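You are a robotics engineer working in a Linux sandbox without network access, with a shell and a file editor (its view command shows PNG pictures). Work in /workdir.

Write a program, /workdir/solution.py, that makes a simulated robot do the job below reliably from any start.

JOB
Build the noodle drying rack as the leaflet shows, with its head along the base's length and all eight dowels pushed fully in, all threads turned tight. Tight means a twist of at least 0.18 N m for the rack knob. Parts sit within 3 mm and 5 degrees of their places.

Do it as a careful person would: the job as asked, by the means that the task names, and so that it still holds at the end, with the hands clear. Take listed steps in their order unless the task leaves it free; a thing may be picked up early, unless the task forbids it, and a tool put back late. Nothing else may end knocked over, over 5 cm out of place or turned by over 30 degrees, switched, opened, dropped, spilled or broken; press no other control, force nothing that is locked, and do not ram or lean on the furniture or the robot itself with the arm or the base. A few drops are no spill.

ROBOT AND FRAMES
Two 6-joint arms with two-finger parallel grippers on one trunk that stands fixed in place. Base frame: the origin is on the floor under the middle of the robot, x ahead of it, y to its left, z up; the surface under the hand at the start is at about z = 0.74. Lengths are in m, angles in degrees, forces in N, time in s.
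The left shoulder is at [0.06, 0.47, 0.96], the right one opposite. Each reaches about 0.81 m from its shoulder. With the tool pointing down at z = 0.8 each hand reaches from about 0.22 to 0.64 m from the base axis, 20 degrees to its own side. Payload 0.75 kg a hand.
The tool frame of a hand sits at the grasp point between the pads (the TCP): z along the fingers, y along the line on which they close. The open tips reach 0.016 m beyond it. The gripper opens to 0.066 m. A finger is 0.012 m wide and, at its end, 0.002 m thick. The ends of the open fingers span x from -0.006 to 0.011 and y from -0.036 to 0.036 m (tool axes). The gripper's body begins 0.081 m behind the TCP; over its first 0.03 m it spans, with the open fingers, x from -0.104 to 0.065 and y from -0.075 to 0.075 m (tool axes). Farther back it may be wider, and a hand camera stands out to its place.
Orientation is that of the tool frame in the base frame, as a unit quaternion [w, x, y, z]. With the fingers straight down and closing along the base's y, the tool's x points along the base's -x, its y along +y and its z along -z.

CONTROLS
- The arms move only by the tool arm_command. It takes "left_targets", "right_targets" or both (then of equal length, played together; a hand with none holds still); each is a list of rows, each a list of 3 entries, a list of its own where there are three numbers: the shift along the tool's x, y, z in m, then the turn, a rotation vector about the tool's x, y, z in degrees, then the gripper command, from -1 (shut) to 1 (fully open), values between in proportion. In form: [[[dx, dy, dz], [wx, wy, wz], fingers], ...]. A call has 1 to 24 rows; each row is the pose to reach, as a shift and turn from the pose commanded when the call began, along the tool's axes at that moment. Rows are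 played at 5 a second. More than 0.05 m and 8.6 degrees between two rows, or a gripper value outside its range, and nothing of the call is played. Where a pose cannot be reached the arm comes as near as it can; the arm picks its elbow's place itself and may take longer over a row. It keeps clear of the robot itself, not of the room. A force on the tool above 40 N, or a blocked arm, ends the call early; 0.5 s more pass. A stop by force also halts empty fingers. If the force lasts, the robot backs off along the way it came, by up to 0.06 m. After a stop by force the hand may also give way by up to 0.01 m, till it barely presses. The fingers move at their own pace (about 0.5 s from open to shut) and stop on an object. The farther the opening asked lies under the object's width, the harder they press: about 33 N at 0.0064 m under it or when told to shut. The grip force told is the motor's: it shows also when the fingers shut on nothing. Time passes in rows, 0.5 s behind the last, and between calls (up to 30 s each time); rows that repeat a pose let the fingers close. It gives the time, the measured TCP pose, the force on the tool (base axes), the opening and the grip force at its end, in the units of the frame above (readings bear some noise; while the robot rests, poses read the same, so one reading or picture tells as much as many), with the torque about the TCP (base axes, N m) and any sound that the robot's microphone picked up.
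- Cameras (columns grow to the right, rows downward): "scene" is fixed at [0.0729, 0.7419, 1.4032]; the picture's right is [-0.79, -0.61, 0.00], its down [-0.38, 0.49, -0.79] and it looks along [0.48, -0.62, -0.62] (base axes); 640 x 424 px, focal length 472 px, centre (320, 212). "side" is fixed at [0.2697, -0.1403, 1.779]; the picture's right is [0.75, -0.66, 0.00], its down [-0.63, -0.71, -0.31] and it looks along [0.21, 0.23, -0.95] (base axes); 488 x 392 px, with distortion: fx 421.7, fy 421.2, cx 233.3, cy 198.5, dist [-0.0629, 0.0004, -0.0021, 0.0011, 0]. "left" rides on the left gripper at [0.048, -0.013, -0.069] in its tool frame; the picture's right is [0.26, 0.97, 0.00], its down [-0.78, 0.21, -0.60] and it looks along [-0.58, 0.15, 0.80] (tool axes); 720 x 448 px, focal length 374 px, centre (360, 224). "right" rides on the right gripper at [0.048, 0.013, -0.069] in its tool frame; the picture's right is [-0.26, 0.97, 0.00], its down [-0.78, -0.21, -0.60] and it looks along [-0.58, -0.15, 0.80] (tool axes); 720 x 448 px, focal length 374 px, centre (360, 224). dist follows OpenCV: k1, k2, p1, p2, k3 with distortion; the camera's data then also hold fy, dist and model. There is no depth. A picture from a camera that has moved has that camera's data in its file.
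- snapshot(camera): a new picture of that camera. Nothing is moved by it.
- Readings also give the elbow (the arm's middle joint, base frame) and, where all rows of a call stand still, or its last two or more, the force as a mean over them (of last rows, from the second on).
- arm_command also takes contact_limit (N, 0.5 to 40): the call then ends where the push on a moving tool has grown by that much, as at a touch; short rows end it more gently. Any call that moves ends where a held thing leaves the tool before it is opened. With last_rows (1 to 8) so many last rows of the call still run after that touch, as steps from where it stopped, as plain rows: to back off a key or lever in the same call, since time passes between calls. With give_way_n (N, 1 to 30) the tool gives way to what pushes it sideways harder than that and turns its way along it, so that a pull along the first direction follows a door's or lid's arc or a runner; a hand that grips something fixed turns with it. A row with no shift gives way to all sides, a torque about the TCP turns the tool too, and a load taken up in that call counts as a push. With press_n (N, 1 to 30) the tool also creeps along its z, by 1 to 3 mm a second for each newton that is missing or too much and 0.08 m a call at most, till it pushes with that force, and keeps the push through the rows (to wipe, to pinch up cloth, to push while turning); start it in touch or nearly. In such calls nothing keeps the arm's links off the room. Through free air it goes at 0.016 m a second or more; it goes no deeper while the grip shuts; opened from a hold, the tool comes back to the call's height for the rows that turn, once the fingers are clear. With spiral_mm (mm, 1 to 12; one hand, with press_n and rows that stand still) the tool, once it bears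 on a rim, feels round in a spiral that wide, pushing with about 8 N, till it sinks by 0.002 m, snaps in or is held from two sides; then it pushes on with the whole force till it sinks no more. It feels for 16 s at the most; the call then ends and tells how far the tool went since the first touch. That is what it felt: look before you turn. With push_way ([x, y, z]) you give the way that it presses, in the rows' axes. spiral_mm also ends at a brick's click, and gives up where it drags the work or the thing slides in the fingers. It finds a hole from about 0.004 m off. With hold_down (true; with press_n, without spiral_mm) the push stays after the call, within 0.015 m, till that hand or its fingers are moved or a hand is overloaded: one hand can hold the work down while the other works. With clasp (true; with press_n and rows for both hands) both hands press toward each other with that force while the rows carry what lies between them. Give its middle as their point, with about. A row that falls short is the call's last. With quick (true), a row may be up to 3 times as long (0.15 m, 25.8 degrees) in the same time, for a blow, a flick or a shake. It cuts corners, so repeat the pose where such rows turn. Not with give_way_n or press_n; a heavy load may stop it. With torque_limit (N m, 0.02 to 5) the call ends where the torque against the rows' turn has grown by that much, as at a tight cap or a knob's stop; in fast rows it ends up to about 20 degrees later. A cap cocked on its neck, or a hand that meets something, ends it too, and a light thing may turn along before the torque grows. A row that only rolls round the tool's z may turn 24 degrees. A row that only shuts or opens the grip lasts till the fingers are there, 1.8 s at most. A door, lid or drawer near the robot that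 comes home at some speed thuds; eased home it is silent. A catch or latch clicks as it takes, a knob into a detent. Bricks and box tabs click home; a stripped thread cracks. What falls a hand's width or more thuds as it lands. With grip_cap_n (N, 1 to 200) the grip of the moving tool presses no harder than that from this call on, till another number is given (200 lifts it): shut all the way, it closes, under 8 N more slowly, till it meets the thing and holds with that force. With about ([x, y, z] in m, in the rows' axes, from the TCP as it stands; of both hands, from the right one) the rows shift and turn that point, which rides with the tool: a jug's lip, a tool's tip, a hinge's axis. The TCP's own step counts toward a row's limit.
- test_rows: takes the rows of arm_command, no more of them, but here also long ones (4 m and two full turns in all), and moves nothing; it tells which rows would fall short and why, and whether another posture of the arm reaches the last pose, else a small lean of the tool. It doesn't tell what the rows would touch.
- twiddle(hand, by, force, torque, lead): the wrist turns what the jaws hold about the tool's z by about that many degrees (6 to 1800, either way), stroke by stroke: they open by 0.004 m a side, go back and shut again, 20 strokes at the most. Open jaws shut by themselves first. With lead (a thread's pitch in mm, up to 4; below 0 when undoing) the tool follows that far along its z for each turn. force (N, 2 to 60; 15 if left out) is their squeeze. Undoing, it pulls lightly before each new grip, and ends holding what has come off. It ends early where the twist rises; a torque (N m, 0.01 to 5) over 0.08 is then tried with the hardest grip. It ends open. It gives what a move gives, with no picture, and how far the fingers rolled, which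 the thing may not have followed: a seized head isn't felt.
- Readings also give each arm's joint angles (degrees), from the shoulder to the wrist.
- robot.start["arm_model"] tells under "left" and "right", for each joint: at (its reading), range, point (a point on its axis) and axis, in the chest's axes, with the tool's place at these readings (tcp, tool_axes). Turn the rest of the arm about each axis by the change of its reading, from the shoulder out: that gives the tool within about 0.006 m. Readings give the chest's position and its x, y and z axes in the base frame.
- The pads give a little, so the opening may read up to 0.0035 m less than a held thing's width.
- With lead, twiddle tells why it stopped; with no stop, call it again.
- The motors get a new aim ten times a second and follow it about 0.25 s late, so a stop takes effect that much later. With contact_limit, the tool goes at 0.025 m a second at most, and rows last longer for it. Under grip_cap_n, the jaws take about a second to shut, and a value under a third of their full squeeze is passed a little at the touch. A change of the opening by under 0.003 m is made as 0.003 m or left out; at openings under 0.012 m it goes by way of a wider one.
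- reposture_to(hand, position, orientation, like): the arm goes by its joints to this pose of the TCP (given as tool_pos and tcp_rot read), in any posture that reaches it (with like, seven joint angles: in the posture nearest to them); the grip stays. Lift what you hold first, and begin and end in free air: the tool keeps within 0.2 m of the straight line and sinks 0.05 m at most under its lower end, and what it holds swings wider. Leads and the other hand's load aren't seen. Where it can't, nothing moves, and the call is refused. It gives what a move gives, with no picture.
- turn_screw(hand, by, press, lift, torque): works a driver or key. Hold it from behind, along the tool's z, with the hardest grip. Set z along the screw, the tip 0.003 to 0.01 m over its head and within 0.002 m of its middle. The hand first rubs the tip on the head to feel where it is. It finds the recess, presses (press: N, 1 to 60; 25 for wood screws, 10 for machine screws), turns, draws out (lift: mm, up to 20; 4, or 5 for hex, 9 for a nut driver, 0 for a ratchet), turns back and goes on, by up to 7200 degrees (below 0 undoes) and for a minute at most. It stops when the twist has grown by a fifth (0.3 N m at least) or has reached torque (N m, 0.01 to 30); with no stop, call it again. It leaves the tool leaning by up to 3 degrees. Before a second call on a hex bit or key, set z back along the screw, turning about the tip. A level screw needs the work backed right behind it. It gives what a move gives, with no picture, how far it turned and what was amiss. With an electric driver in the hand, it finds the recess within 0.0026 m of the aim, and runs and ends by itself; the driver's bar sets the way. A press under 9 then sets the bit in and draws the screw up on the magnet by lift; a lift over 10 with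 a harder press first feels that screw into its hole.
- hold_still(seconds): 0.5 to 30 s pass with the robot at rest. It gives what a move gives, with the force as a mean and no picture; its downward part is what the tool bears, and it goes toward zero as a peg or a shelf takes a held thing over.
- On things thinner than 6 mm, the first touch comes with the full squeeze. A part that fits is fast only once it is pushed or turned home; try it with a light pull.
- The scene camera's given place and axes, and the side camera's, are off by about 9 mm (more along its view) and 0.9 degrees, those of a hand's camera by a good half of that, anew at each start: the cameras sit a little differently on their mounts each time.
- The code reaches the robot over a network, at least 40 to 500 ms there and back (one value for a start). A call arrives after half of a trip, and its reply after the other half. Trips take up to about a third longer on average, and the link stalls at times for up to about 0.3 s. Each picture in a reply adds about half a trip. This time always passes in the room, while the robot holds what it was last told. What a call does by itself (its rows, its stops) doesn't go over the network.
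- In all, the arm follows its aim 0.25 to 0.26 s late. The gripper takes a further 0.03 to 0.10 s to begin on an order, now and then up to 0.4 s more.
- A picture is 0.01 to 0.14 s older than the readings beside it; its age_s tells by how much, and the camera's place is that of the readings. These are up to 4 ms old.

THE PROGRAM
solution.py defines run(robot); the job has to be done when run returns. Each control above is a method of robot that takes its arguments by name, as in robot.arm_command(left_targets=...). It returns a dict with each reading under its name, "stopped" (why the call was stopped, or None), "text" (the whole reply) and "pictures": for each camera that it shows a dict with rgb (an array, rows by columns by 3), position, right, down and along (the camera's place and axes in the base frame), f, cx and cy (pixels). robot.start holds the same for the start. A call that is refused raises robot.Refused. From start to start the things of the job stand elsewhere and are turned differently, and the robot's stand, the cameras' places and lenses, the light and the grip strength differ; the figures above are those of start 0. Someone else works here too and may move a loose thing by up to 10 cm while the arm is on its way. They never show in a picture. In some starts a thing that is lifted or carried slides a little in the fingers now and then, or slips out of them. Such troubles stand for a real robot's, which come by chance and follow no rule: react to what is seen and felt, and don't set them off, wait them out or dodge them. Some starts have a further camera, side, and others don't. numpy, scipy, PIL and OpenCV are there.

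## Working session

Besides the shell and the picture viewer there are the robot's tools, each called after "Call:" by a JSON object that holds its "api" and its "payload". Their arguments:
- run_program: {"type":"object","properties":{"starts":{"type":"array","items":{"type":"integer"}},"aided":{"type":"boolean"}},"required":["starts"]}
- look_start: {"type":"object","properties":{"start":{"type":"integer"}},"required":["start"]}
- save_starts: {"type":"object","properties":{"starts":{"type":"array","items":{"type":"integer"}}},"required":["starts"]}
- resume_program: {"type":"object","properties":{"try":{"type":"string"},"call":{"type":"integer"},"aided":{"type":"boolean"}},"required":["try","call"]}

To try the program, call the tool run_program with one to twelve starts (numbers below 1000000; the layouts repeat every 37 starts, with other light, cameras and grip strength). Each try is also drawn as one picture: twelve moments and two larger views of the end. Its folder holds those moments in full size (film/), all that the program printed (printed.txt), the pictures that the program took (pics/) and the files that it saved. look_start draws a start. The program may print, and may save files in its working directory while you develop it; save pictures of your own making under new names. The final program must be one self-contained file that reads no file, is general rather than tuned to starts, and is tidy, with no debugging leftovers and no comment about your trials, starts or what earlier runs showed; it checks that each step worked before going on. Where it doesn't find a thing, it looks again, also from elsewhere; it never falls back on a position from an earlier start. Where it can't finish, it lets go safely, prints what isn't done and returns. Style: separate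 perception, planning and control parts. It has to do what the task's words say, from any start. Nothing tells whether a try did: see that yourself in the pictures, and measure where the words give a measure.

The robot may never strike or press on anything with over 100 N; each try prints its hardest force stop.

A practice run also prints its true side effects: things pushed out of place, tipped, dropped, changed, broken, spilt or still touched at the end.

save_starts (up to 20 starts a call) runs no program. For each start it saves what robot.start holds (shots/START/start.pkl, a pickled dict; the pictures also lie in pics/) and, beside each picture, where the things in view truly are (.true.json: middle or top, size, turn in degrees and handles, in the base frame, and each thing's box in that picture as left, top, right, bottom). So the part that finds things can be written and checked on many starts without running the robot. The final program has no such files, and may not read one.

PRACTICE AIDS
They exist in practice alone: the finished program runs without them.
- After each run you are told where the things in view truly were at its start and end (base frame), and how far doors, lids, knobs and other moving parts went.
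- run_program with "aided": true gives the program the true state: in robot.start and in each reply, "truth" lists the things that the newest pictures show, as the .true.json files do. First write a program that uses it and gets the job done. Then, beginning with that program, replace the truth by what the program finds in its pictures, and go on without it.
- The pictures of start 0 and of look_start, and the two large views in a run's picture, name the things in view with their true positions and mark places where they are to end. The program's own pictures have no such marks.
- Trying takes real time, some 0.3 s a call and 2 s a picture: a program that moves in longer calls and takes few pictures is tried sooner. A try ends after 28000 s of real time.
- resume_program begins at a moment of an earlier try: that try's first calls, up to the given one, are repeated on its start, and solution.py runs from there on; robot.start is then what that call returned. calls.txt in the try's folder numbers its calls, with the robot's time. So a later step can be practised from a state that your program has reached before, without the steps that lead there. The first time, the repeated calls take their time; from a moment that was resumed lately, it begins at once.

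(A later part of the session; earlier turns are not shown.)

```bash
cd /workdir; ls; ls dev dev/src runs; wc -l dev/*.py dev/src/*.py
```

```text
dev
pics
runs
shots
solution.py
start0
v
dev:
base.py
bot.py
cal0.pkl
col.py
devhead.py
e1.py
e2.py
e3.py
kin.py
lib0.py
models0.py
mont.py
src
t1.py
t10.py
t11.py
t12.py
t13.py
t2.py
t3.py
t4.py
t5.py
t6.py
t7.py
t8.py
t9.py
vis0.py
vv.pkl
x0.pkl

dev/src:
a_geometry.py
d_kinematics.py
f_control.py

runs:
003_start0
004_start0
005_start0
   38 dev/base.py
   30 dev/bot.py
   24 dev/col.py
   17 dev/devhead.py
   24 dev/e1.py
   28 dev/e2.py
   26 dev/e3.py
   40 dev/kin.py
  326 dev/lib0.py
    5 dev/models0.py
   15 dev/mont.py
   27 dev/t1.py
    8 dev/t10.py
   19 dev/t11.py
   33 dev/t12.py
   18 dev/t13.py
   13 dev/t2.py
   17 dev/t3.py
   21 dev/t4.py
   26 dev/t5.py
   14 dev/t6.py
   15 dev/t7.py
   13 dev/t8.py
   69 dev/t9.py
  213 dev/vis0.py
  100 dev/src/a_geometry.py
   65 dev/src/d_kinematics.py
  167 dev/src/f_control.py
 1411 total
```

```bash
cd /workdir/dev; cat src/a_geometry.py src/d_kinematics.py src/f_control.py devhead.py e3.py
```

```text
"""Builds the noodle drying rack: post into base, head onto post, knob, eight dowels."""
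import cv2
import numpy as np
from scipy.optimize import least_squares
from scipy.spatial.transform import Rotation

# ======================================================================== geometry

EX, EY, EZ = np.eye(3)
TABLE_Z = 0.74
SIDES = {'left': 1, 'right': -1}


class Trouble(Exception):
    """A step did not work out."""


def unit(v):
    v = np.asarray(v, float)
    return v / np.maximum(np.linalg.norm(v, axis=-1, keepdims=True), 1e-12)


def norm(v):
    return float(np.linalg.norm(v))


def wrap(angle, period=360.0):
    return (angle + period / 2) % period - period / 2


def rot(vector):
    """Rotation matrix of a rotation vector in degrees."""
    return Rotation.from_rotvec(np.asarray(vector, float), degrees=True).as_matrix()


def rotvec(matrix):
    return Rotation.from_matrix(matrix).as_rotvec(degrees=True)


def spin(axis, degrees):
    """Rotation matrix about a coordinate axis (0, 1 or 2)."""
    c, s = np.cos(np.radians(degrees)), np.sin(np.radians(degrees))
    i, j = (axis + 1) % 3, (axis + 2) % 3
    R = np.eye(3)
    R[i, i], R[i, j], R[j, i], R[j, j] = c, -s, s, c
    return R


def pose(R=None, p=(0, 0, 0)):
    T = np.eye(4)
    if R is not None:
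        T[:3, :3] = R
    T[:3, 3] = p
    return T


def inv(T):
    return pose(T[:3, :3].T, -T[:3, :3].T @ T[:3, 3])


def apply(T, points):
    return np.asarray(points, float) @ T[:3, :3].T + T[:3, 3]


def shifted(T, by):
    return pose(T[:3, :3], T[:3, 3] + by)


def nudged(T, x):
    """T shifted by x[:3] and turned about its origin by x[3:] (degrees), in its parent's axes."""
    return pose(rot(x[3:]) @ T[:3, :3], T[:3, 3] + x[:3])


def difference(T, T0):
    """The x for which nudged(T0, x) is T."""
    return np.r_[T[:3, 3] - T0[:3, 3], rotvec(T[:3, :3] @ T0[:3, :3].T)]


def flat(x, y, yaw, z=TABLE_Z):
    return pose(spin(2, yaw), (x, y, z))


def bearing(v):
    return float(np.degrees(np.arctan2(v[1], v[0])))


def yaw_of(T):
    return bearing(T[:3, 0])


def angle_between(a, b):
    return float(np.degrees(np.arccos(np.clip(unit(a) @ unit(b), -1, 1))))


def hand_axes(heading, tilt, lean=0.0):
    """Tool axes with the camera facing `heading`, the fingers raised by `tilt` from straight
    down toward that heading, and the whole leant about the level line of the heading."""
    return spin(2, heading) @ spin(0, lean) @ spin(1, -tilt) @ np.diag([-1.0, 1.0, -1.0])


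# ======================================================================== planning: kinematics

class Kinematics:
    """A six-joint arm with a spherical wrist, measured from the robot's arm model."""
    USED = [0, 1, 3, 4, 5, 6]

    def __init__(self, start, side):
        model = start['arm_model'][side]
        chest = np.array(start['chest position'])
        points = np.array(model['point'])[self.USED] + chest
        upper = points[2] - points[1]
        self.shoulder = points[1]
        self.sense = np.sign(model['axis'][0][2])
        self.upper, self.fore = norm(upper), norm(points[4] - points[2])
        self.hand = norm(np.array(model['tcp']) + chest - points[4])
        ahead = spin(2, self.sense * model['at'][0]) @ EX
        self.crank = np.degrees(np.arctan2(upper @ ahead, upper[2])) - model['at'][1]
        self.limits = np.array(model['range'])[self.USED]
        self.limits[2, 0] = 17.0

    def chain(self, q):
        """The tool's pose, the elbow and the wrist."""
        waist = spin(2, self.sense * q[0])
        elbow = self.shoulder + self.upper * (waist @ spin(1, q[1] + self.crank))[:, 2]
        R = waist @ spin(1, q[1] + q[2])
        wrist = elbow + self.fore * R[:, 2]
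        R = R @ spin(2, self.sense * q[3]) @ spin(1, q[4]) @ spin(2, self.sense * q[5])
        return pose(R, wrist + self.hand * R[:, 2]), elbow, wrist

    def forward(self, q):
        return self.chain(q)[0]

    def inverse(self, T, near=None):
        """Joint angles for a tool pose, with the wrist as `near` has it; None if too far."""
        w = T[:3, 3] - self.hand * T[:3, 2] - self.shoulder
        c = (w @ w - self.upper ** 2 - self.fore ** 2) / (2 * self.upper * self.fore)
        if abs(c) > 1:
            return None
        bend = np.arccos(c)
        lift = np.arctan2(np.hypot(w[0], w[1]), w[2]) - np.arctan2(
            self.fore * np.sin(bend), self.upper + self.fore * c)
        q = np.array([self.sense * bearing(w), np.degrees(lift) - self.crank,
                      np.degrees(bend) + self.crank, 0, 0, 0])
        M = (spin(2, self.sense * q[0]) @ spin(1, q[1] + q[2])).T @ T[:3, :3]
        flip = -1 if near is not None and near[4] < 0 else 1
        q[3] = self.sense * bearing(flip * M[:2, 2])
        q[4] = flip * np.degrees(np.arccos(np.clip(M[2, 2], -1, 1)))
        q[5] = self.sense * bearing(flip * M[2, :2] * [-1, 1])
        if near is not None:
            q[[3, 5]] = near[[3, 5]] + wrap(q[[3, 5]] - near[[3, 5]])
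        return q

    def room(self, q):
        """Degrees left to the nearest joint limit or to a straight wrist."""
        if q is None:
            return -np.inf
        return float(min((q - self.limits[:, 0]).min(), (self.limits[:, 1] - q).min(), q[4] - 8))

    def overhang(self, q):
        """A measure of the weight that the shoulder bears."""
        T, elbow, wrist = self.chain(q)
        out = spin(2, self.sense * q[0]) @ EX
        return float((0.85 * elbow + 0.95 * wrist + 0.45 * T[:3, 3] - 2.25 * self.shoulder) @ out)


# ======================================================================== control

CAMERA_MOUNT = {'left': pose(rot([-31.161, -23.981, 72.430]), [0.0479, -0.0127, -0.0693]),
                'right': pose(rot([-25.673, -33.408, 100.795]), [0.0479, 0.0127, -0.0693])}
FULL_GAP = 0.066


class Link:
    """Passes calls to the robot and keeps its latest readings."""

    def __init__(self, robot):
        self.robot = robot
        self.readings = robot.start

    def call(self, name, **arguments):
        reply = getattr(self.robot, name)(**arguments)
        if 'left_tool_pos' in reply:
            self.readings = reply
        return reply

    def picture(self, camera):
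        return self.call('snapshot', camera=camera)['pictures'][camera]


class Arm:
    """One arm. Joint angles and poses are the calibrated ones unless they are called motor
    angles. Each joint has a dead band of friction, so the command leads it by that much."""
    DEAD_BAND = np.array([0.18, 1.0, 0.55, 0.18, 0.27, 0.27])
    SAG = 2.0

    def __init__(self, link, side):
        self.link, self.side, self.sign = link, side, SIDES[side]
        start = link.readings
        self.kin = Kinematics(start, side)
        self.offsets = np.zeros(6)
        self.mount = CAMERA_MOUNT[side]
        self.aim = self.motors()
        self.edges = np.array([-self.DEAD_BAND, self.DEAD_BAND])
        self.edges[:, 1] += 1.1
        self.opening = FULL_GAP
        self.camera_slip = start['pictures'][side]['position'] - (self.read_pose() @ self.mount)[:3, 3]

    def reading(self, name):
        return self.link.readings[f'{self.side}_{name}']

    def read_pose(self):
        w, x, y, z = self.reading('tcp_rot')
        return pose(Rotation.from_quat([x, y, z, w]).as_matrix(), self.reading('tool_pos'))

    def motors(self, T=None):
        told = np.array(self.reading('joint angles'))[Kinematics.USED]
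        q = self.kin.inverse(self.read_pose() if T is None else T, told)
        return told if q is None or abs(told[4]) < 3 else q

    def joints(self):
        return self.motors() + self.offsets

    def tool(self):
        return self.kin.forward(self.joints())

    def gap(self):
        return self.reading('finger_gap')

    def force(self):
        return np.array(self.reading('contact_force'))

    def solve(self, T, near=None):
        q = self.kin.inverse(T, self.joints() if near is None else near)
        if q is None or self.kin.room(q - self.offsets) < 1:
            raise Trouble(f'the {self.side} arm cannot reach a pose it needs')
        return q

    def lead(self, q, way):
        """How far the command must lie off the joints for them to move `way` (-1 to 1 each)."""
        lead = self.edges.mean(0) + way * (self.edges[1] - self.edges[0]) / 2
        lead[1] -= self.SAG * self.kin.overhang(q)
        return lead

    def rows(self, aims):
        """Rows of arm_command for motor aims."""
        origin = inv(self.kin.forward(self.aim))
        fingers = float(np.clip(2 * self.opening / FULL_GAP - 1, -1, 1))
        steps = [origin @ self.kin.forward(a) for a in aims]
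        return [[D[:3, 3].tolist(), rotvec(D[:3, :3]).tolist(), fingers] for D in steps]

    def spaced(self, aims):
        """The aims, with more between them where a row would be too long."""
        out, last = [], self.aim
        for aim in aims:
            d = difference(self.kin.forward(aim), self.kin.forward(last))
            n = int(max(norm(d[:3]) / 0.045, norm(d[3:]) / 7.8, np.abs(aim - last).max() / 12)) + 1
            out += [last + (aim - last) * (i + 1) / n for i in range(n)]
            last = aim
        return out

    def send(self, aims, **options):
        """Plays motor aims; returns the last reply."""
        aims = self.spaced(aims)
        for i in range(0, len(aims), 24):
            part = aims[i:i + 24]
            reply = self.link.call('arm_command', **{f'{self.side}_targets': self.rows(part)}, **options)
            self.aim = part[-1]
            if reply['stopped']:
                self.resync()
                break
        return reply

    def resync(self):
        """After the robot has changed its own aim, takes that to lie amid the dead band."""
        self.aim = self.motors() + self.lead(self.joints(), 0)

    def plan_aims(self, path):
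        last, way, aims = self.joints(), np.zeros(6), []
        for q in path:
            moved = np.abs(q - last) > 0.03
            way = np.where(moved, np.sign(q - last), way)
            last = np.where(moved, q, last)
            aims.append(q - self.offsets + self.lead(q, way))
        return aims, way

    def follow(self, path, learn=True, **options):
        """Follows joint angles, then eases the command so that the joints rest there."""
        before = self.joints()
        aims, way = self.plan_aims(path)
        goal = path[-1]
        ease = goal - self.offsets + self.lead(goal, 0.3 * way)
        reply = self.send(aims + [aims[-1]] * 3 + [ease], **options)
        if learn and not reply['stopped']:
            short = np.clip(goal - self.joints(), -1.5, 1.5)
            shared = np.where(np.abs(goal - before) > 3, 0.8, 0.3)
            for j in np.flatnonzero(way):
                side = int(way[j] > 0)
                self.edges[side, j] += 0.9 * short[j]
                self.edges[1 - side, j] += shared[j] * short[j]
            half = np.clip((self.edges[1] - self.edges[0]) / 2, 0.4 * self.DEAD_BAND, 2 * self.DEAD_BAND)
            self.edges = self.edges.mean(0) + np.array([-half, half])
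        return reply

    def straight(self, T, step=0.02, start=None):
        """Joint angles along the straight way to a pose."""
        q = self.joints() if start is None else start
        here = self.kin.forward(q)
        d = difference(T, here)
        n = int(max(norm(d[:3]) / step, norm(d[3:]) / min(6, 300 * step))) + 1
        path = []
        for i in range(n):
            q = self.solve(nudged(here, d * (i + 1) / n), q)
            path.append(q)
        return path

    def glide(self, T, step=0.02, **options):
        return self.follow(self.straight(T, step), **options)

    def settle(self, T, within=0.0006, point=(0, 0, 0), tries=4):
        """Small moves till a point of the hand lies where the pose puts it; returns the miss."""
        for attempt in range(tries + 1):
            now = self.tool()
            miss = norm(apply(now, point) - apply(T, point))
            if attempt == tries or (miss < within and norm(difference(T, now)[3:]) < 0.5):
                return miss
            self.follow([self.solve(T)])

    def set_opening(self, opening, rows=3, **options):
        self.opening = opening
        return self.send([self.aim] * rows, **options)


import pickle
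np.set_printoptions(precision=2,suppress=True,linewidth=200)
LOG=[]
_call=Link.call
def _logged(self,name,**a):
    r=_call(self,name,**a)
    LOG.append((name,a,{k:v for k,v in r.items() if k!='pictures'}))
    return r
Link.call=_logged
def truth(link,name):
    for _,_,r in LOG[::-1]+[(0,0,link.robot.start)]:
        if 'truth' in r:
            t=[x for x in r['truth'] if x['name']==name]
            if t: return t
def brief(r):
    keep=[l for l in r['text'].split('\n') if not any(l.startswith(k) for k in('t:','left_','right_','chest','left joints','right joints','truth'))]
    return f"t={r.get('t')} stopped={r['stopped']} "+' | '.join(keep)[:600]
def run(robot):
    link=Link(robot); L,R=Arm(link,'left'),Arm(link,'right')
    x=pickle.load(open('/workdir/dev/x0.pkl','rb')); L.offsets=x[:6]; R.offsets=x[15:21]
    rng=np.random.default_rng(0)
    R.glide(pose(hand_axes(0,0),[.3,-.4,1.0]),0.04)
    for i in range(6):
        T=pose(hand_axes(rng.uniform(-90,0),rng.uniform(0,40)),[rng.uniform(.35,.5),rng.uniform(.05,.35),rng.uniform(.9,1.0)])
        L.glide(T,0.04); e=[difference(L.tool(),T)[:3]*1000]
        for k in range(3):
            L.follow([L.solve(T)]); e.append(difference(L.tool(),T)[:3]*1000)
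        link.call('hold_still',seconds=3); e.append(difference(L.tool(),T)[:3]*1000)
        T=shifted(T,[0,0,-.03]); L.glide(T,0.005); e.append(difference(L.tool(),T)[:3]*1000)
        print(*e,L.force(),L.edges.T.ravel())
    c=np.array([.482,.088,.774])
    T=pose(hand_axes(-73,12),c+[0,0,.03]); T=T@pose(None,[-.003,0,0])
    L.glide(shifted(T,[0,0,.06]),0.04); L.set_opening(0); L.glide(T); print(L.settle(T))
    T=shifted(T,[0,0,-.028]); L.glide(T,0.004,learn=False); print(difference(L.tool(),T)*1000,L.force())
    def rep(tag):
        link.picture('side'); b=truth(link,'rack base')[0]; print(tag,difference(L.tool(),T)[:3]*1000,difference(L.tool(),T)[3:],L.force(),L.reading('ft_torque'),L.gap(),L.reading('grip_force'),b['centre'],b['yaw'],b['tilt'])
    L.set_opening(0.02); rep('open')
    for i in range(3):
        T=shifted(T,[-.01,-.005,0]); L.glide(T,0.004,learn=False); rep('drag')
    for i in range(4):
        T=nudged(T,np.array([0,0,0,0,0,8])); L.glide(T,0.008,learn=False); rep('turn')
    L.set_opening(0); L.glide(shifted(T,[0,0,.06])); rep('out')
    pickle.dump(LOG,open('log.pkl','wb'))
```

```bash
cd /workdir/dev; cat vis0.py models0.py; echo ------; cat t9.py; echo -----; cat t12.py t13.py mont.py
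```

```text
import cv2
TABLE,ROBOT,PINE,WALNUT,RED,OTHER=range(6)
def sig(x): return 1/(1+np.exp(-np.clip(x,-30,30)))
def materials(rgb):
    "soft membership of each material, from white-balanced colour"
    L=np.log(rgb+8); a=L[...,0]-L[...,1]; b=L[...,1]-L[...,2]; v=rgb.max(-1)
    green=sig((0.15*(b-0.22)-0.02-a)/0.015)*sig((b-0.1)/0.02)*sig((v-36)/4)
    red=sig((a-b-0.25)/0.04)
    wood=sig((a-0.165)/0.015)*(1-red)*sig((b-0.2)/0.02)
    robot=sig((55-v)/5)*sig((0.15-a)/0.02)*(1-green)
    return np.stack([green,robot,wood,wood,red],-1)
class View:
    def __init__(s,pic):
        rgb=pic['rgb']; s.f=pic['f']; s.c=np.array([pic['cx'],pic['cy']])-0.5
        if 'dist' in pic:
            K=np.array([[s.f,0,s.c[0]],[0,pic['fy'],s.c[1]],[0,0,1]]); K2=K.copy(); K2[1,1]=s.f
            rgb=cv2.undistort(rgb,K,np.array(pic['dist'],float),None,K2)
        s.raw=rgb
        R=Rot.from_matrix(np.c_[pic['right'],pic['down'],pic['along']]).as_matrix()
        s.T=pose(R,pic['position'])
        im=rgb.astype(np.float32)
        sm=cv2.blur(im,(5,5))[::4,::4].reshape(-1,3); L=np.log(sm+8)
        a=L[:,0]-L[:,1]; b=L[:,1]-L[:,2]
        g=(a<-0.03)&(b>0.11)&(sm[:,1]>60)
        if g.sum()>300:
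            im=(im+8)*np.exp([-0.125-np.median(a[g]),0,np.median(b[g])-0.22]).astype(np.float32)-8
        s.rgb=np.maximum(im,0); s.h,s.w=im.shape[:2]
    def project(s,X,T=None):
        T=s.T if T is None else T
        Y=(X-T[:3,3])@T[:3,:3]
        return s.c+s.f*Y[...,:2]/np.maximum(Y[...,2:],1e-4)
    def rays(s,uv,T=None):
        T=s.T if T is None else T
        uv=np.asarray(uv,float)
        return np.concatenate([(uv-s.c)/s.f,np.ones(uv.shape[:-1]+(1,))],-1)@T[:3,:3].T
    def sample(s,uv,img=None):
        uv=uv.astype(np.float32)
        return cv2.remap(s.rgb if img is None else img,uv[...,0],uv[...,1],cv2.INTER_LINEAR,borderMode=cv2.BORDER_REPLICATE)
OUTLINE,TUBE,HOLE=range(3)
class Shape:
    def __init__(s,step=0.004):
        s.step=step; s.rows=[]; s.solids=[]
    def add(s,P,D,n1,n2,r,kind,mat,w=1):
        n=len(P); B=lambda v,k:np.broadcast_to(np.asarray(v,float),(n,k))
        s.rows.append(np.c_[P,B(D,3),B(n1,3),B(n2,3),B([r,kind,mat,w],4)]); s.E=np.vstack(s.rows)
    def line(s,a,b,*args,step=None):
        a=np.asarray(a,float);b=np.asarray(b,float); n=max(2,int(np.linalg.norm(b-a)/(step or s.step)))
        s.add(a+np.outer((np.arange(n)+0.5)/n,b-a),unit(b-a),*args)
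    def box(s,c,size,mat,r=0.0,skip=None,step=None):
        c=np.asarray(c,float); h=np.array(size)/2; I=np.eye(3)
        s.solids.append((np.r_[I,-I],np.r_[c+h,h-c],mat))
        for k in range(3):
            i,j=(k+1)%3,(k+2)%3
            for a in(-1,1):
                for b in(-1,1):
                    n1,n2=a*I[i],b*I[j]
                    if skip is not None and max(n1@skip,n2@skip)>0.5: continue
                    m=c+n1*(h[i]-r)+n2*(h[j]-r); e=I[k]*(h[k]-0.001)
                    s.line(m-e,m+e,n1,n2,r,OUTLINE,mat,step=step)
        return s
    def ring(s,axis,n):
        u=unit(np.cross(axis,np.roll(np.abs(axis),1))); v=np.cross(axis,u); t=np.arange(n)*2*np.pi/n
        return np.outer(np.cos(t),u)+np.outer(np.sin(t),v)
    def rod(s,a,b,rad,mat,r=0.0,ends=(1,1),step=None,n=16):
        a=np.asarray(a,float);b=np.asarray(b,float); d=unit(b-a); N=s.ring(d,12)
        s.solids.append((np.r_[N,[d,-d]],np.r_[N@a+rad*0.98,d@b,-d@a],mat))
        s.line(a+d*0.001,b-d*0.001,d,d,rad,TUBE,mat,step=step); N=s.ring(d,n)
        for use,p,o in((ends[0],a,-d),(ends[1],b,d)):
            if use: s.add(p-o*r+N*(rad-r),np.cross(d,N),o,N,r,OUTLINE,mat)
        return s
    def bore(s,c,axis,rad,mat):
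        axis=np.asarray(axis,float); N=s.ring(axis,20)
        s.add(c+N*rad,np.cross(axis,N),axis,-N,0,HOLE,mat); return s
    def mortise(s,c,axis,side,mat):
        axis=np.asarray(axis,float)
        for n in s.ring(axis,4):
            e=np.cross(axis,n)*(side/2-0.0015); m=c+n*side/2
            s.line(m-e,m+e,axis,-n,0,HOLE,mat,step=0.002)
        return s
    def cast(s,o,d):
        "distance along each ray to the nearest solid, and its material"
        best=np.full(len(d),np.inf); mat=np.full(len(d),-1)
        for N,off,m in s.solids:
            den=d@N.T; den=np.where(np.abs(den)<1e-9,1e-9,den); t=(off-N@o)/den
            t0=np.where(den<0,t,-np.inf).max(1); t1=np.where(den>0,t,np.inf).min(1)
            hit=(t0<t1)&(t0>0)&(t0<best); best[hit]=t0[hit]; mat[hit]=m
        return best,mat
def xf(T,P): return P@T[:3,:3].T+T[:3,3]
def nrm(V): return V/np.maximum(np.linalg.norm(V,axis=-1,keepdims=True),1e-12)
def cast(scene,o,d):
    best=np.full(len(d),np.inf); mat=np.full(len(d),-1)
    for sh,T in scene:
        t,m=sh.cast((o-T[:3,3])@T[:3,:3],d@T[:3,:3]); k=t<best; best[k]=t[k]; mat[k]=m[k]
    return best,mat
def visible_edges(view,Tc,shape,T,scene,m=-3):
    E=shape.E; o=Tc[:3,3]; R=T[:3,:3]
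    P=xf(T,E[:,:3]); D=E[:,3:6]@R.T; n1=E[:,6:9]@R.T; n2=E[:,9:12]@R.T; r=E[:,12]; kind=E[:,13]
    v=nrm(o-P); f1=(n1*v).sum(1); f2=(n2*v).sum(1); side=nrm(np.cross(D,v))
    tube=kind==TUBE; hole=kind==HOLE
    rim=(f1*f2<0)&~hole&~tube
    crease=(f1>0.12)&(f2>0.12)&~hole&~tube
    out=np.where(hole[:,None],n2,n1+n2); side*=np.where((side*out).sum(1)<0,-1,1)[:,None]
    P0=P; P=P+r[:,None]*np.where(crease[:,None],nrm(n1+n2),side)
    keep=rim|crease|tube|(hole&(f1>0.25))
    idx=np.r_[np.flatnonzero(keep),np.flatnonzero(tube)]
    P=np.r_[P[keep],(2*P0-P)[tube]]; side=np.r_[side[keep],-side[tube]]; D=D[idx]
    uv=view.project(P,Tc); z=(P-o)@Tc[:3,2]
    t=view.project(P+D*1e-4,Tc)-uv; fore=np.linalg.norm(t,axis=1)*z/view.f/1e-4; t=nrm(t)
    n=np.c_[-t[:,1],t[:,0]]; n*=np.sign((n*(view.project(P+side*1e-4,Tc)-uv)).sum(1))[:,None]
    ok=(z>0.02)&(uv[:,0]>-m)&(uv[:,0]<view.w-1+m)&(uv[:,1]>-m)&(uv[:,1]<view.h-1+m)&(fore>0.15)
    idx,P,uv,n,z,fore=idx[ok],P[ok],uv[ok],n[ok],z[ok],fore[ok]
    tout,mout=cast(scene,o,view.rays(uv+2.5*n,Tc)); t0,_=cast(scene,o,view.rays(uv+0.5*n,Tc))
    ok=(t0>z-0.004-r[idx]*0.5)
    plain=crease[idx]|(mout==E[idx,14])
    mat=E[idx,14]
    mode=np.select([hole[idx],plain,(mat==PINE)&(mout==WALNUT),(mat==WALNUT)&(mout==PINE)],[2,1,2,3],0)
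    return P[ok],uv[ok],n[ok],mode[ok],E[idx[ok],14].astype(int),E[idx[ok],15]
def find_edges(view,uv,n,mode,mat,reach):
    "offset along n of the best edge near each point, and how sure that is"
    step=max(1.0,reach/12); m=int(np.ceil(reach/step))+4
    s=np.arange(-m,m+1)*step; t=np.c_[-n[:,1],n[:,0]]
    G=uv[:,None]+s[None,:,None]*n[:,None]
    prof=sum(view.sample(G+k*t[:,None]) for k in(-1.5,0,1.5))/3
    M=materials(prof); N=np.arange(len(uv))
    own=M[N,:,mat]; wood=M[...,PINE]
    own=np.where((mat==ROBOT)[:,None],own,own); bot=np.where((mat==ROBOT)[:,None],0,M[...,ROBOT])
    inner=lambda A:(A[:,1:-7]+A[:,2:-6])/2
    outer=lambda A:(A[:,6:-2]+A[:,7:-1])/2
    L=np.log(prof+8); Y=L.mean(-1); dL=L[:,5:-3]-L[:,3:-5]; dY=dL.mean(-1)
    grad=np.sqrt(dY**2+6*(dL[...,0]-dL[...,1])**2+2*(dL[...,1]-dL[...,2])**2)
    gs=grad/(grad+0.12)
    free=1-np.maximum(outer(bot),inner(bot))
    s0=np.clip(inner(own)-outer(own),0,1)*free*gs
    s1=inner(wood)*outer(wood)*gs*np.clip(np.abs(outer(Y)-inner(Y))/0.15,0,1)*(reach<=4)
    s2=inner(wood)*np.clip((inner(Y)-outer(Y))/0.25,0,1)*gs*(dY<0)*(1-0.5*outer(bot))
    s3=inner(wood)*np.clip((outer(Y)-inner(Y))/0.25,0,1)*gs*(dY>0)
    score=np.choose(mode[:,None],[s0,s1,s2,s3]); x=s[4:-4]
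    k=(score*np.exp(-0.5*(x/reach)**2)).argmax(1); conf=score[N,k]; off=x[k]
    fine=np.arange(-8,9)*0.5*step
    G=uv[:,None]+(off[:,None]+fine)[...,None]*n[:,None]
    prof=sum(view.sample(G+k*t[:,None]) for k in(-1.5,0,1.5))/3
    dc=nrm(prof[:,12:15].mean(1)-prof[:,2:5].mean(1))
    g=((prof[:,2:]-prof[:,:-2])*dc[:,None]).sum(-1)
    j=g[:,4:-4].argmax(1)+4
    W=np.clip(g-0.5*g[N,j][:,None],0,None)*(np.abs(np.arange(15)-j[:,None])<=3)
    off=off+(W*fine[1:-1]).sum(1)/np.maximum(W.sum(1),1e-6)
    return off,conf
def nudge(T,x):
    "shift and turn (radians) along the frame's parent axes, about the frame's origin"
    return pose(Rot.from_rotvec(x[3:]).as_matrix()@T[:3,:3],T[:3,3]+x[:3])
def gap(T,T0): return np.r_[T[:3,3]-T0[:3,3],Rot.from_matrix(T[:3,:3]@T0[:3,:3].T).as_rotvec()]
def info(mm,deg): return np.diag(1/np.r_[np.broadcast_to(mm,3)/1000,np.radians(np.broadcast_to(deg,3))]**2)
def fit(view,cam,bodies,reaches=(24,24,12,12,6,4,3,3),extra=(),start=None):
    "cam: (T, information); bodies: [(shape, T, information)]"
    T0=[cam[0]]+[b[1] for b in bodies]; Ts=list(start or T0); I=[cam[1]]+[b[2] for b in bodies]; n=len(Ts)
    for reach in reaches:
        scene=[(b[0],T) for b,T in zip(bodies,Ts[1:])]+list(extra); obs=[]
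        for i,b in enumerate(bodies,1):
            P,uv,nv,mode,mat,w=visible_edges(view,Ts[0],b[0],Ts[i],scene)
            if not len(P): continue
            off,conf=find_edges(view,uv,nv,mode,mat,reach)
            obs.append((i,xf(inv(Ts[i]),P),uv+nv*off[:,None],nv,w*np.clip((conf-0.15)/0.4,0,1)*np.where(mode==1,0.4,1),mode))
        for it in range(4):
            H=np.zeros((6*n,6*n)); g=np.zeros(6*n); res=[]
            for i in range(n):
                k=slice(6*i,6*i+6); H[k,k]+=I[i]; g[k]-=I[i]@gap(Ts[i],T0[i])
            scale=max(0.7,reach/(3+it)); Tc=Ts[0]
            for i,Pl,m,nv,w,mode in obs:
                P=xf(Ts[i],Pl); Y=xf(inv(Tc),P); z=Y[:,2:]
                r=((m-view.project(P,Tc))*nv).sum(1)
                a=np.c_[nv,-(nv*Y[:,:2]).sum(1,keepdims=True)/z]*view.f/z@Tc[:3,:3].T
                J=np.zeros((len(r),6*n)); J[:,:6]=-np.c_[a,np.cross(P-Tc[:3,3],a)]; J[:,6*i:6*i+6]=np.c_[a,np.cross(P-Ts[i][:3,3],a)]
                ww=w/(1+(r/scale)**2)**2/(2*scale)**2
                H+=J.T@(J*ww[:,None]); g+=J.T@(ww*r); res.append((i,view.project(P,Tc),m,r,w,mode))
            x=np.linalg.solve(H,g)
            Ts=[nudge(T,x[6*i:6*i+6]) for i,T in enumerate(Ts)]
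    return Ts,res,np.linalg.inv(H)
def draw(view,res,scale=2):
    im=cv2.resize(view.raw[:,:,::-1],None,fx=scale,fy=scale,interpolation=cv2.INTER_CUBIC)
    for i,uv,m,r,w,mode in res:
        for p,q,ww,md,rr in zip(uv,m,w,mode,r):
            c=(255,0,0) if ww<0.1 else (0,0,255) if abs(rr)>1.5 else [(0,255,0),(0,255,255),(255,255,0),(255,0,255)][md]
            cv2.circle(im,tuple(((p+0.5)*scale*16-8).astype(int)),16,c,-1,cv2.LINE_AA,4)
    return im
def planar(c,yaw): return pose(rotv([0,0,yaw]),c)

def coarse_maps(view):
    if not hasattr(view,'maps'):
        sm=cv2.GaussianBlur(cv2.resize(view.rgb,None,fx=.5,fy=.5,interpolation=cv2.INTER_AREA),(0,0),0.6)
        M=materials(sm); Y=np.log(sm+8).mean(-1)
        view.maps=cv2.GaussianBlur(np.dstack([M[...,TABLE],M[...,PINE],M[...,RED],Y]).astype(np.float32),(0,0),0.8)
    return view.maps
def edge_score(view,uv,n,mode,mat,d=3.5):
    "uv: K x N x 2"
    maps=coarse_maps(view)
    A=view.sample((uv-d*n)/2-.25,maps); B=view.sample((uv+d*n)/2-.25,maps)
    red=mat==RED
    a=np.where(red,A[...,2],A[...,1]); b=np.where(red,B[...,2],B[...,1]); dY=np.clip((A[...,3]-B[...,3])/0.4,-1,1)
    s=np.where(mode==0,a*(0.25*(1-b)+0.75*B[...,0]),a*b*np.where(mode==2,dY,np.where(mode==3,-dY,0)))-0.5*A[...,0]
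    inside=(uv[...,0]>0)&(uv[...,0]<view.w)&(uv[...,1]>0)&(uv[...,1]<view.h)
    return (s*inside).sum(-1)
def aim(view,Tc,scene,span=9,roll=6,margin=0):
    "turn of the camera that lays the outlines best over the picture"
    for span,step,roll,rstep,d in((span,0.75,roll,3,5),(1,0.25,2,1,2.5)):
        parts=[visible_edges(view,Tc,sh,T,scene,100) for sh,T in scene]
        P,uv,n,mode,mat,w=[np.concatenate(x) for x in zip(*parts)]
        k=np.flatnonzero(mode!=1); k=k[::max(1,len(k)//150)]
        Y=xf(inv(Tc),P[k]).astype(np.float32); g=np.arange(-span,span+.01,step)
        W=np.stack(np.meshgrid(g,g,np.arange(-roll,roll+.01,rstep)),-1).reshape(-1,3)
        Rs=rotv(W).astype(np.float32); Z=Y@Rs
        sc=edge_score(view,view.c+view.f*Z[...,:2]/np.maximum(Z[...,2:],1e-3),n[k],mode[k],mat[k],d)/len(k)
        Tc=Tc@pose(rotv(W[np.argmax(sc-1e-4*(W**2).sum(1))]),[0,0,0])
    return Tc
BASE=Shape().box([0,0,.0016],[.16,.2,.0308],PINE).mortise([0,0,.017],[0,0,1],.0228,PINE)
HEAD=Shape().box([0,0,0],[.052,.212,.03],WALNUT).mortise([0,0,.015],[0,0,1],.0184,WALNUT)
for y in(-.088,-.036,.036,.088):
    for x in(-1,1): HEAD.bore([x*.026,y,0],[x,0,0],.0061,WALNUT)
DOWEL=Shape().rod([-.08,0,0],[.08,0,0],.006,PINE,0.001)
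------
from lib0 import *
from mont import mont
from scipy.optimize import least_squares
from scipy.sparse import lil_matrix
np.set_printoptions(precision=2,suppress=True,linewidth=170)
NOM={}
for h in CAM:
    Ms=[]
    for s in range(37):
        st=pickle.load(open(f'../shots/{s}/start.pkl','rb')); Ms.append(inv(read(st,h))@View(st['pictures'][h]).T)
    NOM[h]=pose(Rot.from_matrix([M[:3,:3] for M in Ms]).mean().as_matrix(),np.mean([M[:3,3] for M in Ms],0)); print(h,NOM[h][:3,3]*1000,logr(NOM[h][:3,:3]).tolist(),np.std([M[:3,3] for M in Ms],0)*1000)
D=[]
for s in range(37):
    st=pickle.load(open(f'../shots/{s}/start.pkl','rb'))
    for h in CAM: D.append(((s,h),View(st['pictures'][h]),0.066))
log,pics=pickle.load(open('../runs/004_start0/log.pkl','rb'))
for t,h,p,_,r in pics:
    if t=='finger' and r[h+'_finger_gap']>0.01: D.append(((0,h),View(p),r[h+'_finger_gap']))
def lines(g,gap):
    xa,ya,za,xb,yb,zb,t,sx,sy,sx2,sy2=g; L=[]
    for s in(-1,1):
        m=np.array([1,s,1])/1000; A=np.array([xa,gap*500+ya,za]); B=np.array([xb,gap*500+yb,zb]); A2=A+[0,t,0]
        L+=[((A2+np.array([sx,sy,-1])*2)*m,(A2+np.array([sx,sy,-1])*30)*m,(A+B)/2*m),((A*.88+B*.12)*m,(A*.12+B*.88)*m,(A+[0,5,-20])*m),((B+np.array([-sx2,sy2,-1])*2)*m,(B+np.array([-sx2,sy2,-1])*45)*m,(A+[0,5,-20])*m)]
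    return L
def samples(v,M,g,gap):
    P=[];N=[];I=[]
    for i,(a,b,c) in enumerate(lines(g,gap)):
        u=np.linspace(0,1,8 if i%3==1 else 20); X=a+np.outer(u,b-a); e=v.project(np.array([a,b,c]),M); t=unit(e[1]-e[0]); n=np.array([-t[1],t[0]]); n*=-np.sign(n@(e[2]-e[0]))
        P.append(X);N.append(np.tile(n,(len(u),1)));I+=[i]*len(u)
    return np.vstack(P),np.vstack(N),np.array(I)
def meas(v,uv,n,reach):
    s=np.arange(-2*reach-6,2*reach+7)*.5; G=uv[:,None]+s[None,:,None]*n[:,None]
    Y=v.sample(G).mean(-1); Lg=np.log(Y+8); d=Lg[:,8:]-Lg[:,:-8]; k=(d*(Y[:,:-8]<70)).argmax(1); N=np.arange(len(uv)); conf=d[N,k]
    g=np.clip(Y[:,2:]-Y[:,:-2],0,None)*(np.abs(np.arange(len(s)-2)-(k+3)[:,None])<=5); g=np.clip(g-.5*g.max(1,keepdims=True),0,None)
    off=(g*s[1:-1]).sum(1)/np.maximum(g.sum(1),1e-6); m=uv+n*off[:,None]
    return m,(conf>0.5)&(m[:,0]>3)&(m[:,0]<716)&(m[:,1]>3)&(m[:,1]<444)
g=np.array([6,0,16,-6,0,16,2,0.25,0.4,0.1,0.0])
keys=sorted({d[0] for d in D}); X={}
for key,v,gp in D:
    if key in X: continue
    h=key[1]; P,N,I=samples(v,NOM[h],g,gp); r=np.arange(-12,12.1,1)/1000; G=np.stack(np.meshgrid(r,r,r),-1).reshape(-1,3)
    k=(np.arange(len(P))%48%28<8)|(I%3==1); P=P[k];N=N[k]
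    uv=v.project(P[None]-G[:,None],NOM[h]); Y=cv2.GaussianBlur(sig((55-v.rgb.max(-1))/8).astype(np.float32),(0,0),2)
    sc=(v.sample(uv-4*N,Y)-v.sample(uv+4*N,Y)).mean(1); X[key]=np.r_[G[sc.argmax()]*1000,0,0,0]
def mount(key,x): return nudge(NOM[key[1]],np.r_[x[:3]/1000,np.radians(x[3:])])
for reach in(25,12,6,3,3):
    O=[]
    for key,v,gp in D:
        M=mount(key,X[key]); P,N,I=samples(v,M,g,gp); m,ok=meas(v,v.project(P,M),N,reach); O.append((m[ok],I[ok]))
    def res(x):
        R=[]
        for (key,v,gp),(m,I) in zip(D,O):
            j=11+6*keys.index(key); M=mount(key,x[j:j+6]); E=v.project(np.array(lines(x[:11],gp))[:,:2],M); t=nrm(E[:,1]-E[:,0])
            d=m-E[I,0]; R.append((d[:,0]*t[I,1]-d[:,1]*t[I,0])/max(1,reach/4))
        return np.r_[np.concatenate(R),(x[11:].reshape(-1,6)/[6,6,6,1,1,1]).ravel()]
    x=np.r_[g,np.concatenate([X[k] for k in keys])]; n=len(res(x)); S=lil_matrix((n,len(x))); i=0
    for (key,v,gp),(m,I) in zip(D,O):
        j=11+6*keys.index(key); S[i:i+len(m),:11]=1; S[i:i+len(m),j:j+6]=1; i+=len(m)
    for k in range(len(x)-11): S[i+k,11+k]=1
    from scipy.optimize._numdiff import approx_derivative,group_columns
    gr=group_columns(S)
    for it in range(6):
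        r=res(x); J=approx_derivative(res,x,method='2-point',sparsity=(S,gr)); w=np.ones(n); w[:i]=1/(1+(r[:i]/0.7)**2)
        H=(J.T@J.multiply(w[:,None])).toarray(); x=x-np.linalg.solve(H+1e-4*np.eye(len(x)),J.T@(w*r))
    g=x[:11]; X={k:x[11+6*j:17+6*j] for j,k in enumerate(keys)}
    print(reach,g,'med',np.median(np.abs(r[:i])),np.mean(np.abs(r[:i])<.6))
print('sd',np.sqrt(np.diag(np.linalg.inv(H)))[:17])
A=np.array(list(X.values())); print(A.mean(0),A.std(0),np.abs(A).max(0)); print(X[(0,'left')],X[(0,'right')]); print(g.round(3).tolist())
for h in CAM: print(h,np.mean([X[k] for k in keys if k[1]==h],0))
-----
from lib0 import *
from mont import mont
from scipy.optimize import least_squares
np.set_printoptions(precision=2,suppress=True,linewidth=170)
out=pickle.load(open('cal0.pkl','rb')); st=pickle.load(open('../shots/0/start.pkl','rb'))
NOM={'left':pose(rotv([-31.161,-23.981,72.430]),[.0479,-.0127,-.0693]),'right':pose(rotv([-25.673,-33.408,100.795]),[.0479,.0127,-.0693])}
FX={'left':[-7.33,0.1,6.11,-0.32,-0.33,-0.5],'right':[-3.63,-1.38,6.05,-0.12,-0.35,-0.17]}
K={h:Kin(st,h) for h in NOM}
def tru(h,x,Tcam,qn):
    b=View(st['pictures'][h]).T[:3,3]-(read(st,h)@NOM[h])[:3,3] if h not in B0 else B0[h]; B0[h]=b
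    Tr=Tcam@inv(NOM[h]); Tr[:3,3]-=b; q=K[h].ik(Tr,qn)
    T=K[h].fk(q+x[:6]); T[:3,3]+=x[12:15]/1000
    return T@nudge(NOM[h],np.r_[x[6:9]/1000,np.radians(x[9:12])])
B0={}
D=[o for o in out if o[0]=='cal']
def res(x,raw=False):
    R=[]
    for _,h,T0,T1,C,r in D:
        Tm=tru(h,x[:15] if h=='left' else x[15:30],T0,joints(r,h)); B=planar([.478,.086,.757],0)
        e=gap(T1,B@pose(rotv([0,0,x[32]]),[x[30]/1000,x[31]/1000,0])@inv(B)@Tm)
        R.append(e*[1000,1000,1000,57.3,57.3,57.3] if raw else np.linalg.solve(np.linalg.cholesky(C+np.diag([.0004**2]*3+[.0015**2]*3)),e))
    if raw: return np.array(R)
    for h,y in(('left',x[:15]),('right',x[15:30])): R+=[y[:6]/3,(y[6:12]-FX[h])/[.5,.5,.5,.15,.15,.15],y[12:]/1.5]
    return np.concatenate(R+[x[30:]/5])
s=least_squares(res,np.zeros(33),loss='soft_l1'); s=least_squares(res,s.x,loss='cauchy',f_scale=2); x=s.x
print(x[:15],x[15:30],x[30:],B0,sep='\n'); R=res(x,True); print(np.median(np.abs(R[:22]),0),np.median(np.abs(R[22:]),0))
pickle.dump(x,open('x0.pkl','wb'))
log,pics=pickle.load(open('../runs/003_start0/log.pkl','rb')); log,pics2=pickle.load(open('../runs/004_start0/log.pkl','rb'))
VV={}
for i,(t,h,p,_,r) in enumerate(pics+pics2):
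    if h in NOM:
        v=View(p); v.T=tru(h,x[:15] if h=='left' else x[15:30],v.T,joints(r,h)); VV[t if i<len(pics) else i-len(pics)]=v
pickle.dump(VV,open('vv.pkl','wb'))
from lib0 import *
from mont import mont
VV=pickle.load(open('vv.pkl','rb'))
def rectify(v,T,o,ex,ey,w,h,px=5):
    U,V=np.meshgrid((np.arange(w*px)+.5)/px-w/2,(np.arange(h*px)+.5)/px-h/2)
    X=np.array(o)+U[...,None]*np.array(ex)/1000+V[...,None]*np.array(ey)/1000
    im=np.clip(v.sample(v.project(xf(T,X)))*1.3,0,255).astype(np.uint8)[:,:,::-1].copy()
    for u in range(-(w//20)*10,w//2,10):
        x=int((u+w/2)*px); cv2.line(im,(x,0),(x,12),(255,255,0)); cv2.putText(im,str(u),(x+2,24),0,.35,(255,255,0))
    for u in range(-(h//20)*10,h//2,10):
        x=int((u+h/2)*px); cv2.line(im,(0,x),(12,x),(255,255,0)); cv2.putText(im,str(u),(14,x+4),0,.35,(255,255,0))
    return im
Tr=planar([.513,.3465,.74],2); Tk=planar([.318,.095,.74],0)
R=[rectify(VV['post'],Tr,[0,0,z],[0,1,0],[1,0,0],180,170,3) for z in(.024,)]+[rectify(VV['post'],Tr,[-.076,0,.015],[0,1,0],[0,0,-1],180,50,3)]+[rectify(VV['base'],Tr,[0,-.06,.015],[1,0,0],[0,0,-1],180,80,3)]
for k in('post2','knob','base'):
    v=VV[k]; u=v.project(np.array([.318,.095,.753])).astype(int); x=max(0,u[0]-67);y=max(0,min(u[1]-55,338))
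    R.append(cv2.resize((v.raw[y:y+110,x:x+135,::-1]/255.)**.7*255,None,fx=4,fy=4,interpolation=cv2.INTER_CUBIC).clip(0,255).astype(np.uint8))
mont(R,'../v/m.jpg',3)
import sys,cv2,numpy as np
def mont(files,out,cols=3,scale=1.0,labels=None):
    ims=[]
    for i,f in enumerate(files):
        im=cv2.imread(f) if isinstance(f,str) else f.copy()
        if scale!=1: im=cv2.resize(im,None,fx=scale,fy=scale,interpolation=cv2.INTER_AREA if scale<1 else cv2.INTER_CUBIC)
        lab=labels[i] if labels else (f.split('/')[-1][:-4] if isinstance(f,str) else str(i))
        cv2.putText(im,lab,(4,16),0,0.5,(0,255,255),1,cv2.LINE_AA); ims.append(im)
    H=max(i.shape[0] for i in ims);W=max(i.shape[1] for i in ims)
    ims=[np.pad(i,((0,H-i.shape[0]),(0,W-i.shape[1]),(0,0))) for i in ims]
    cols=min(cols,len(ims))
    while len(ims)%cols: ims.append(np.zeros_like(ims[0]))
    cv2.imwrite(out,np.vstack([np.hstack(ims[i:i+cols]) for i in range(0,len(ims),cols)]),[cv2.IMWRITE_JPEG_QUALITY,92])
if __name__=='__main__':
    mont(sys.argv[3:],'/workdir/v/m.jpg',int(sys.argv[1]),float(sys.argv[2]))
```

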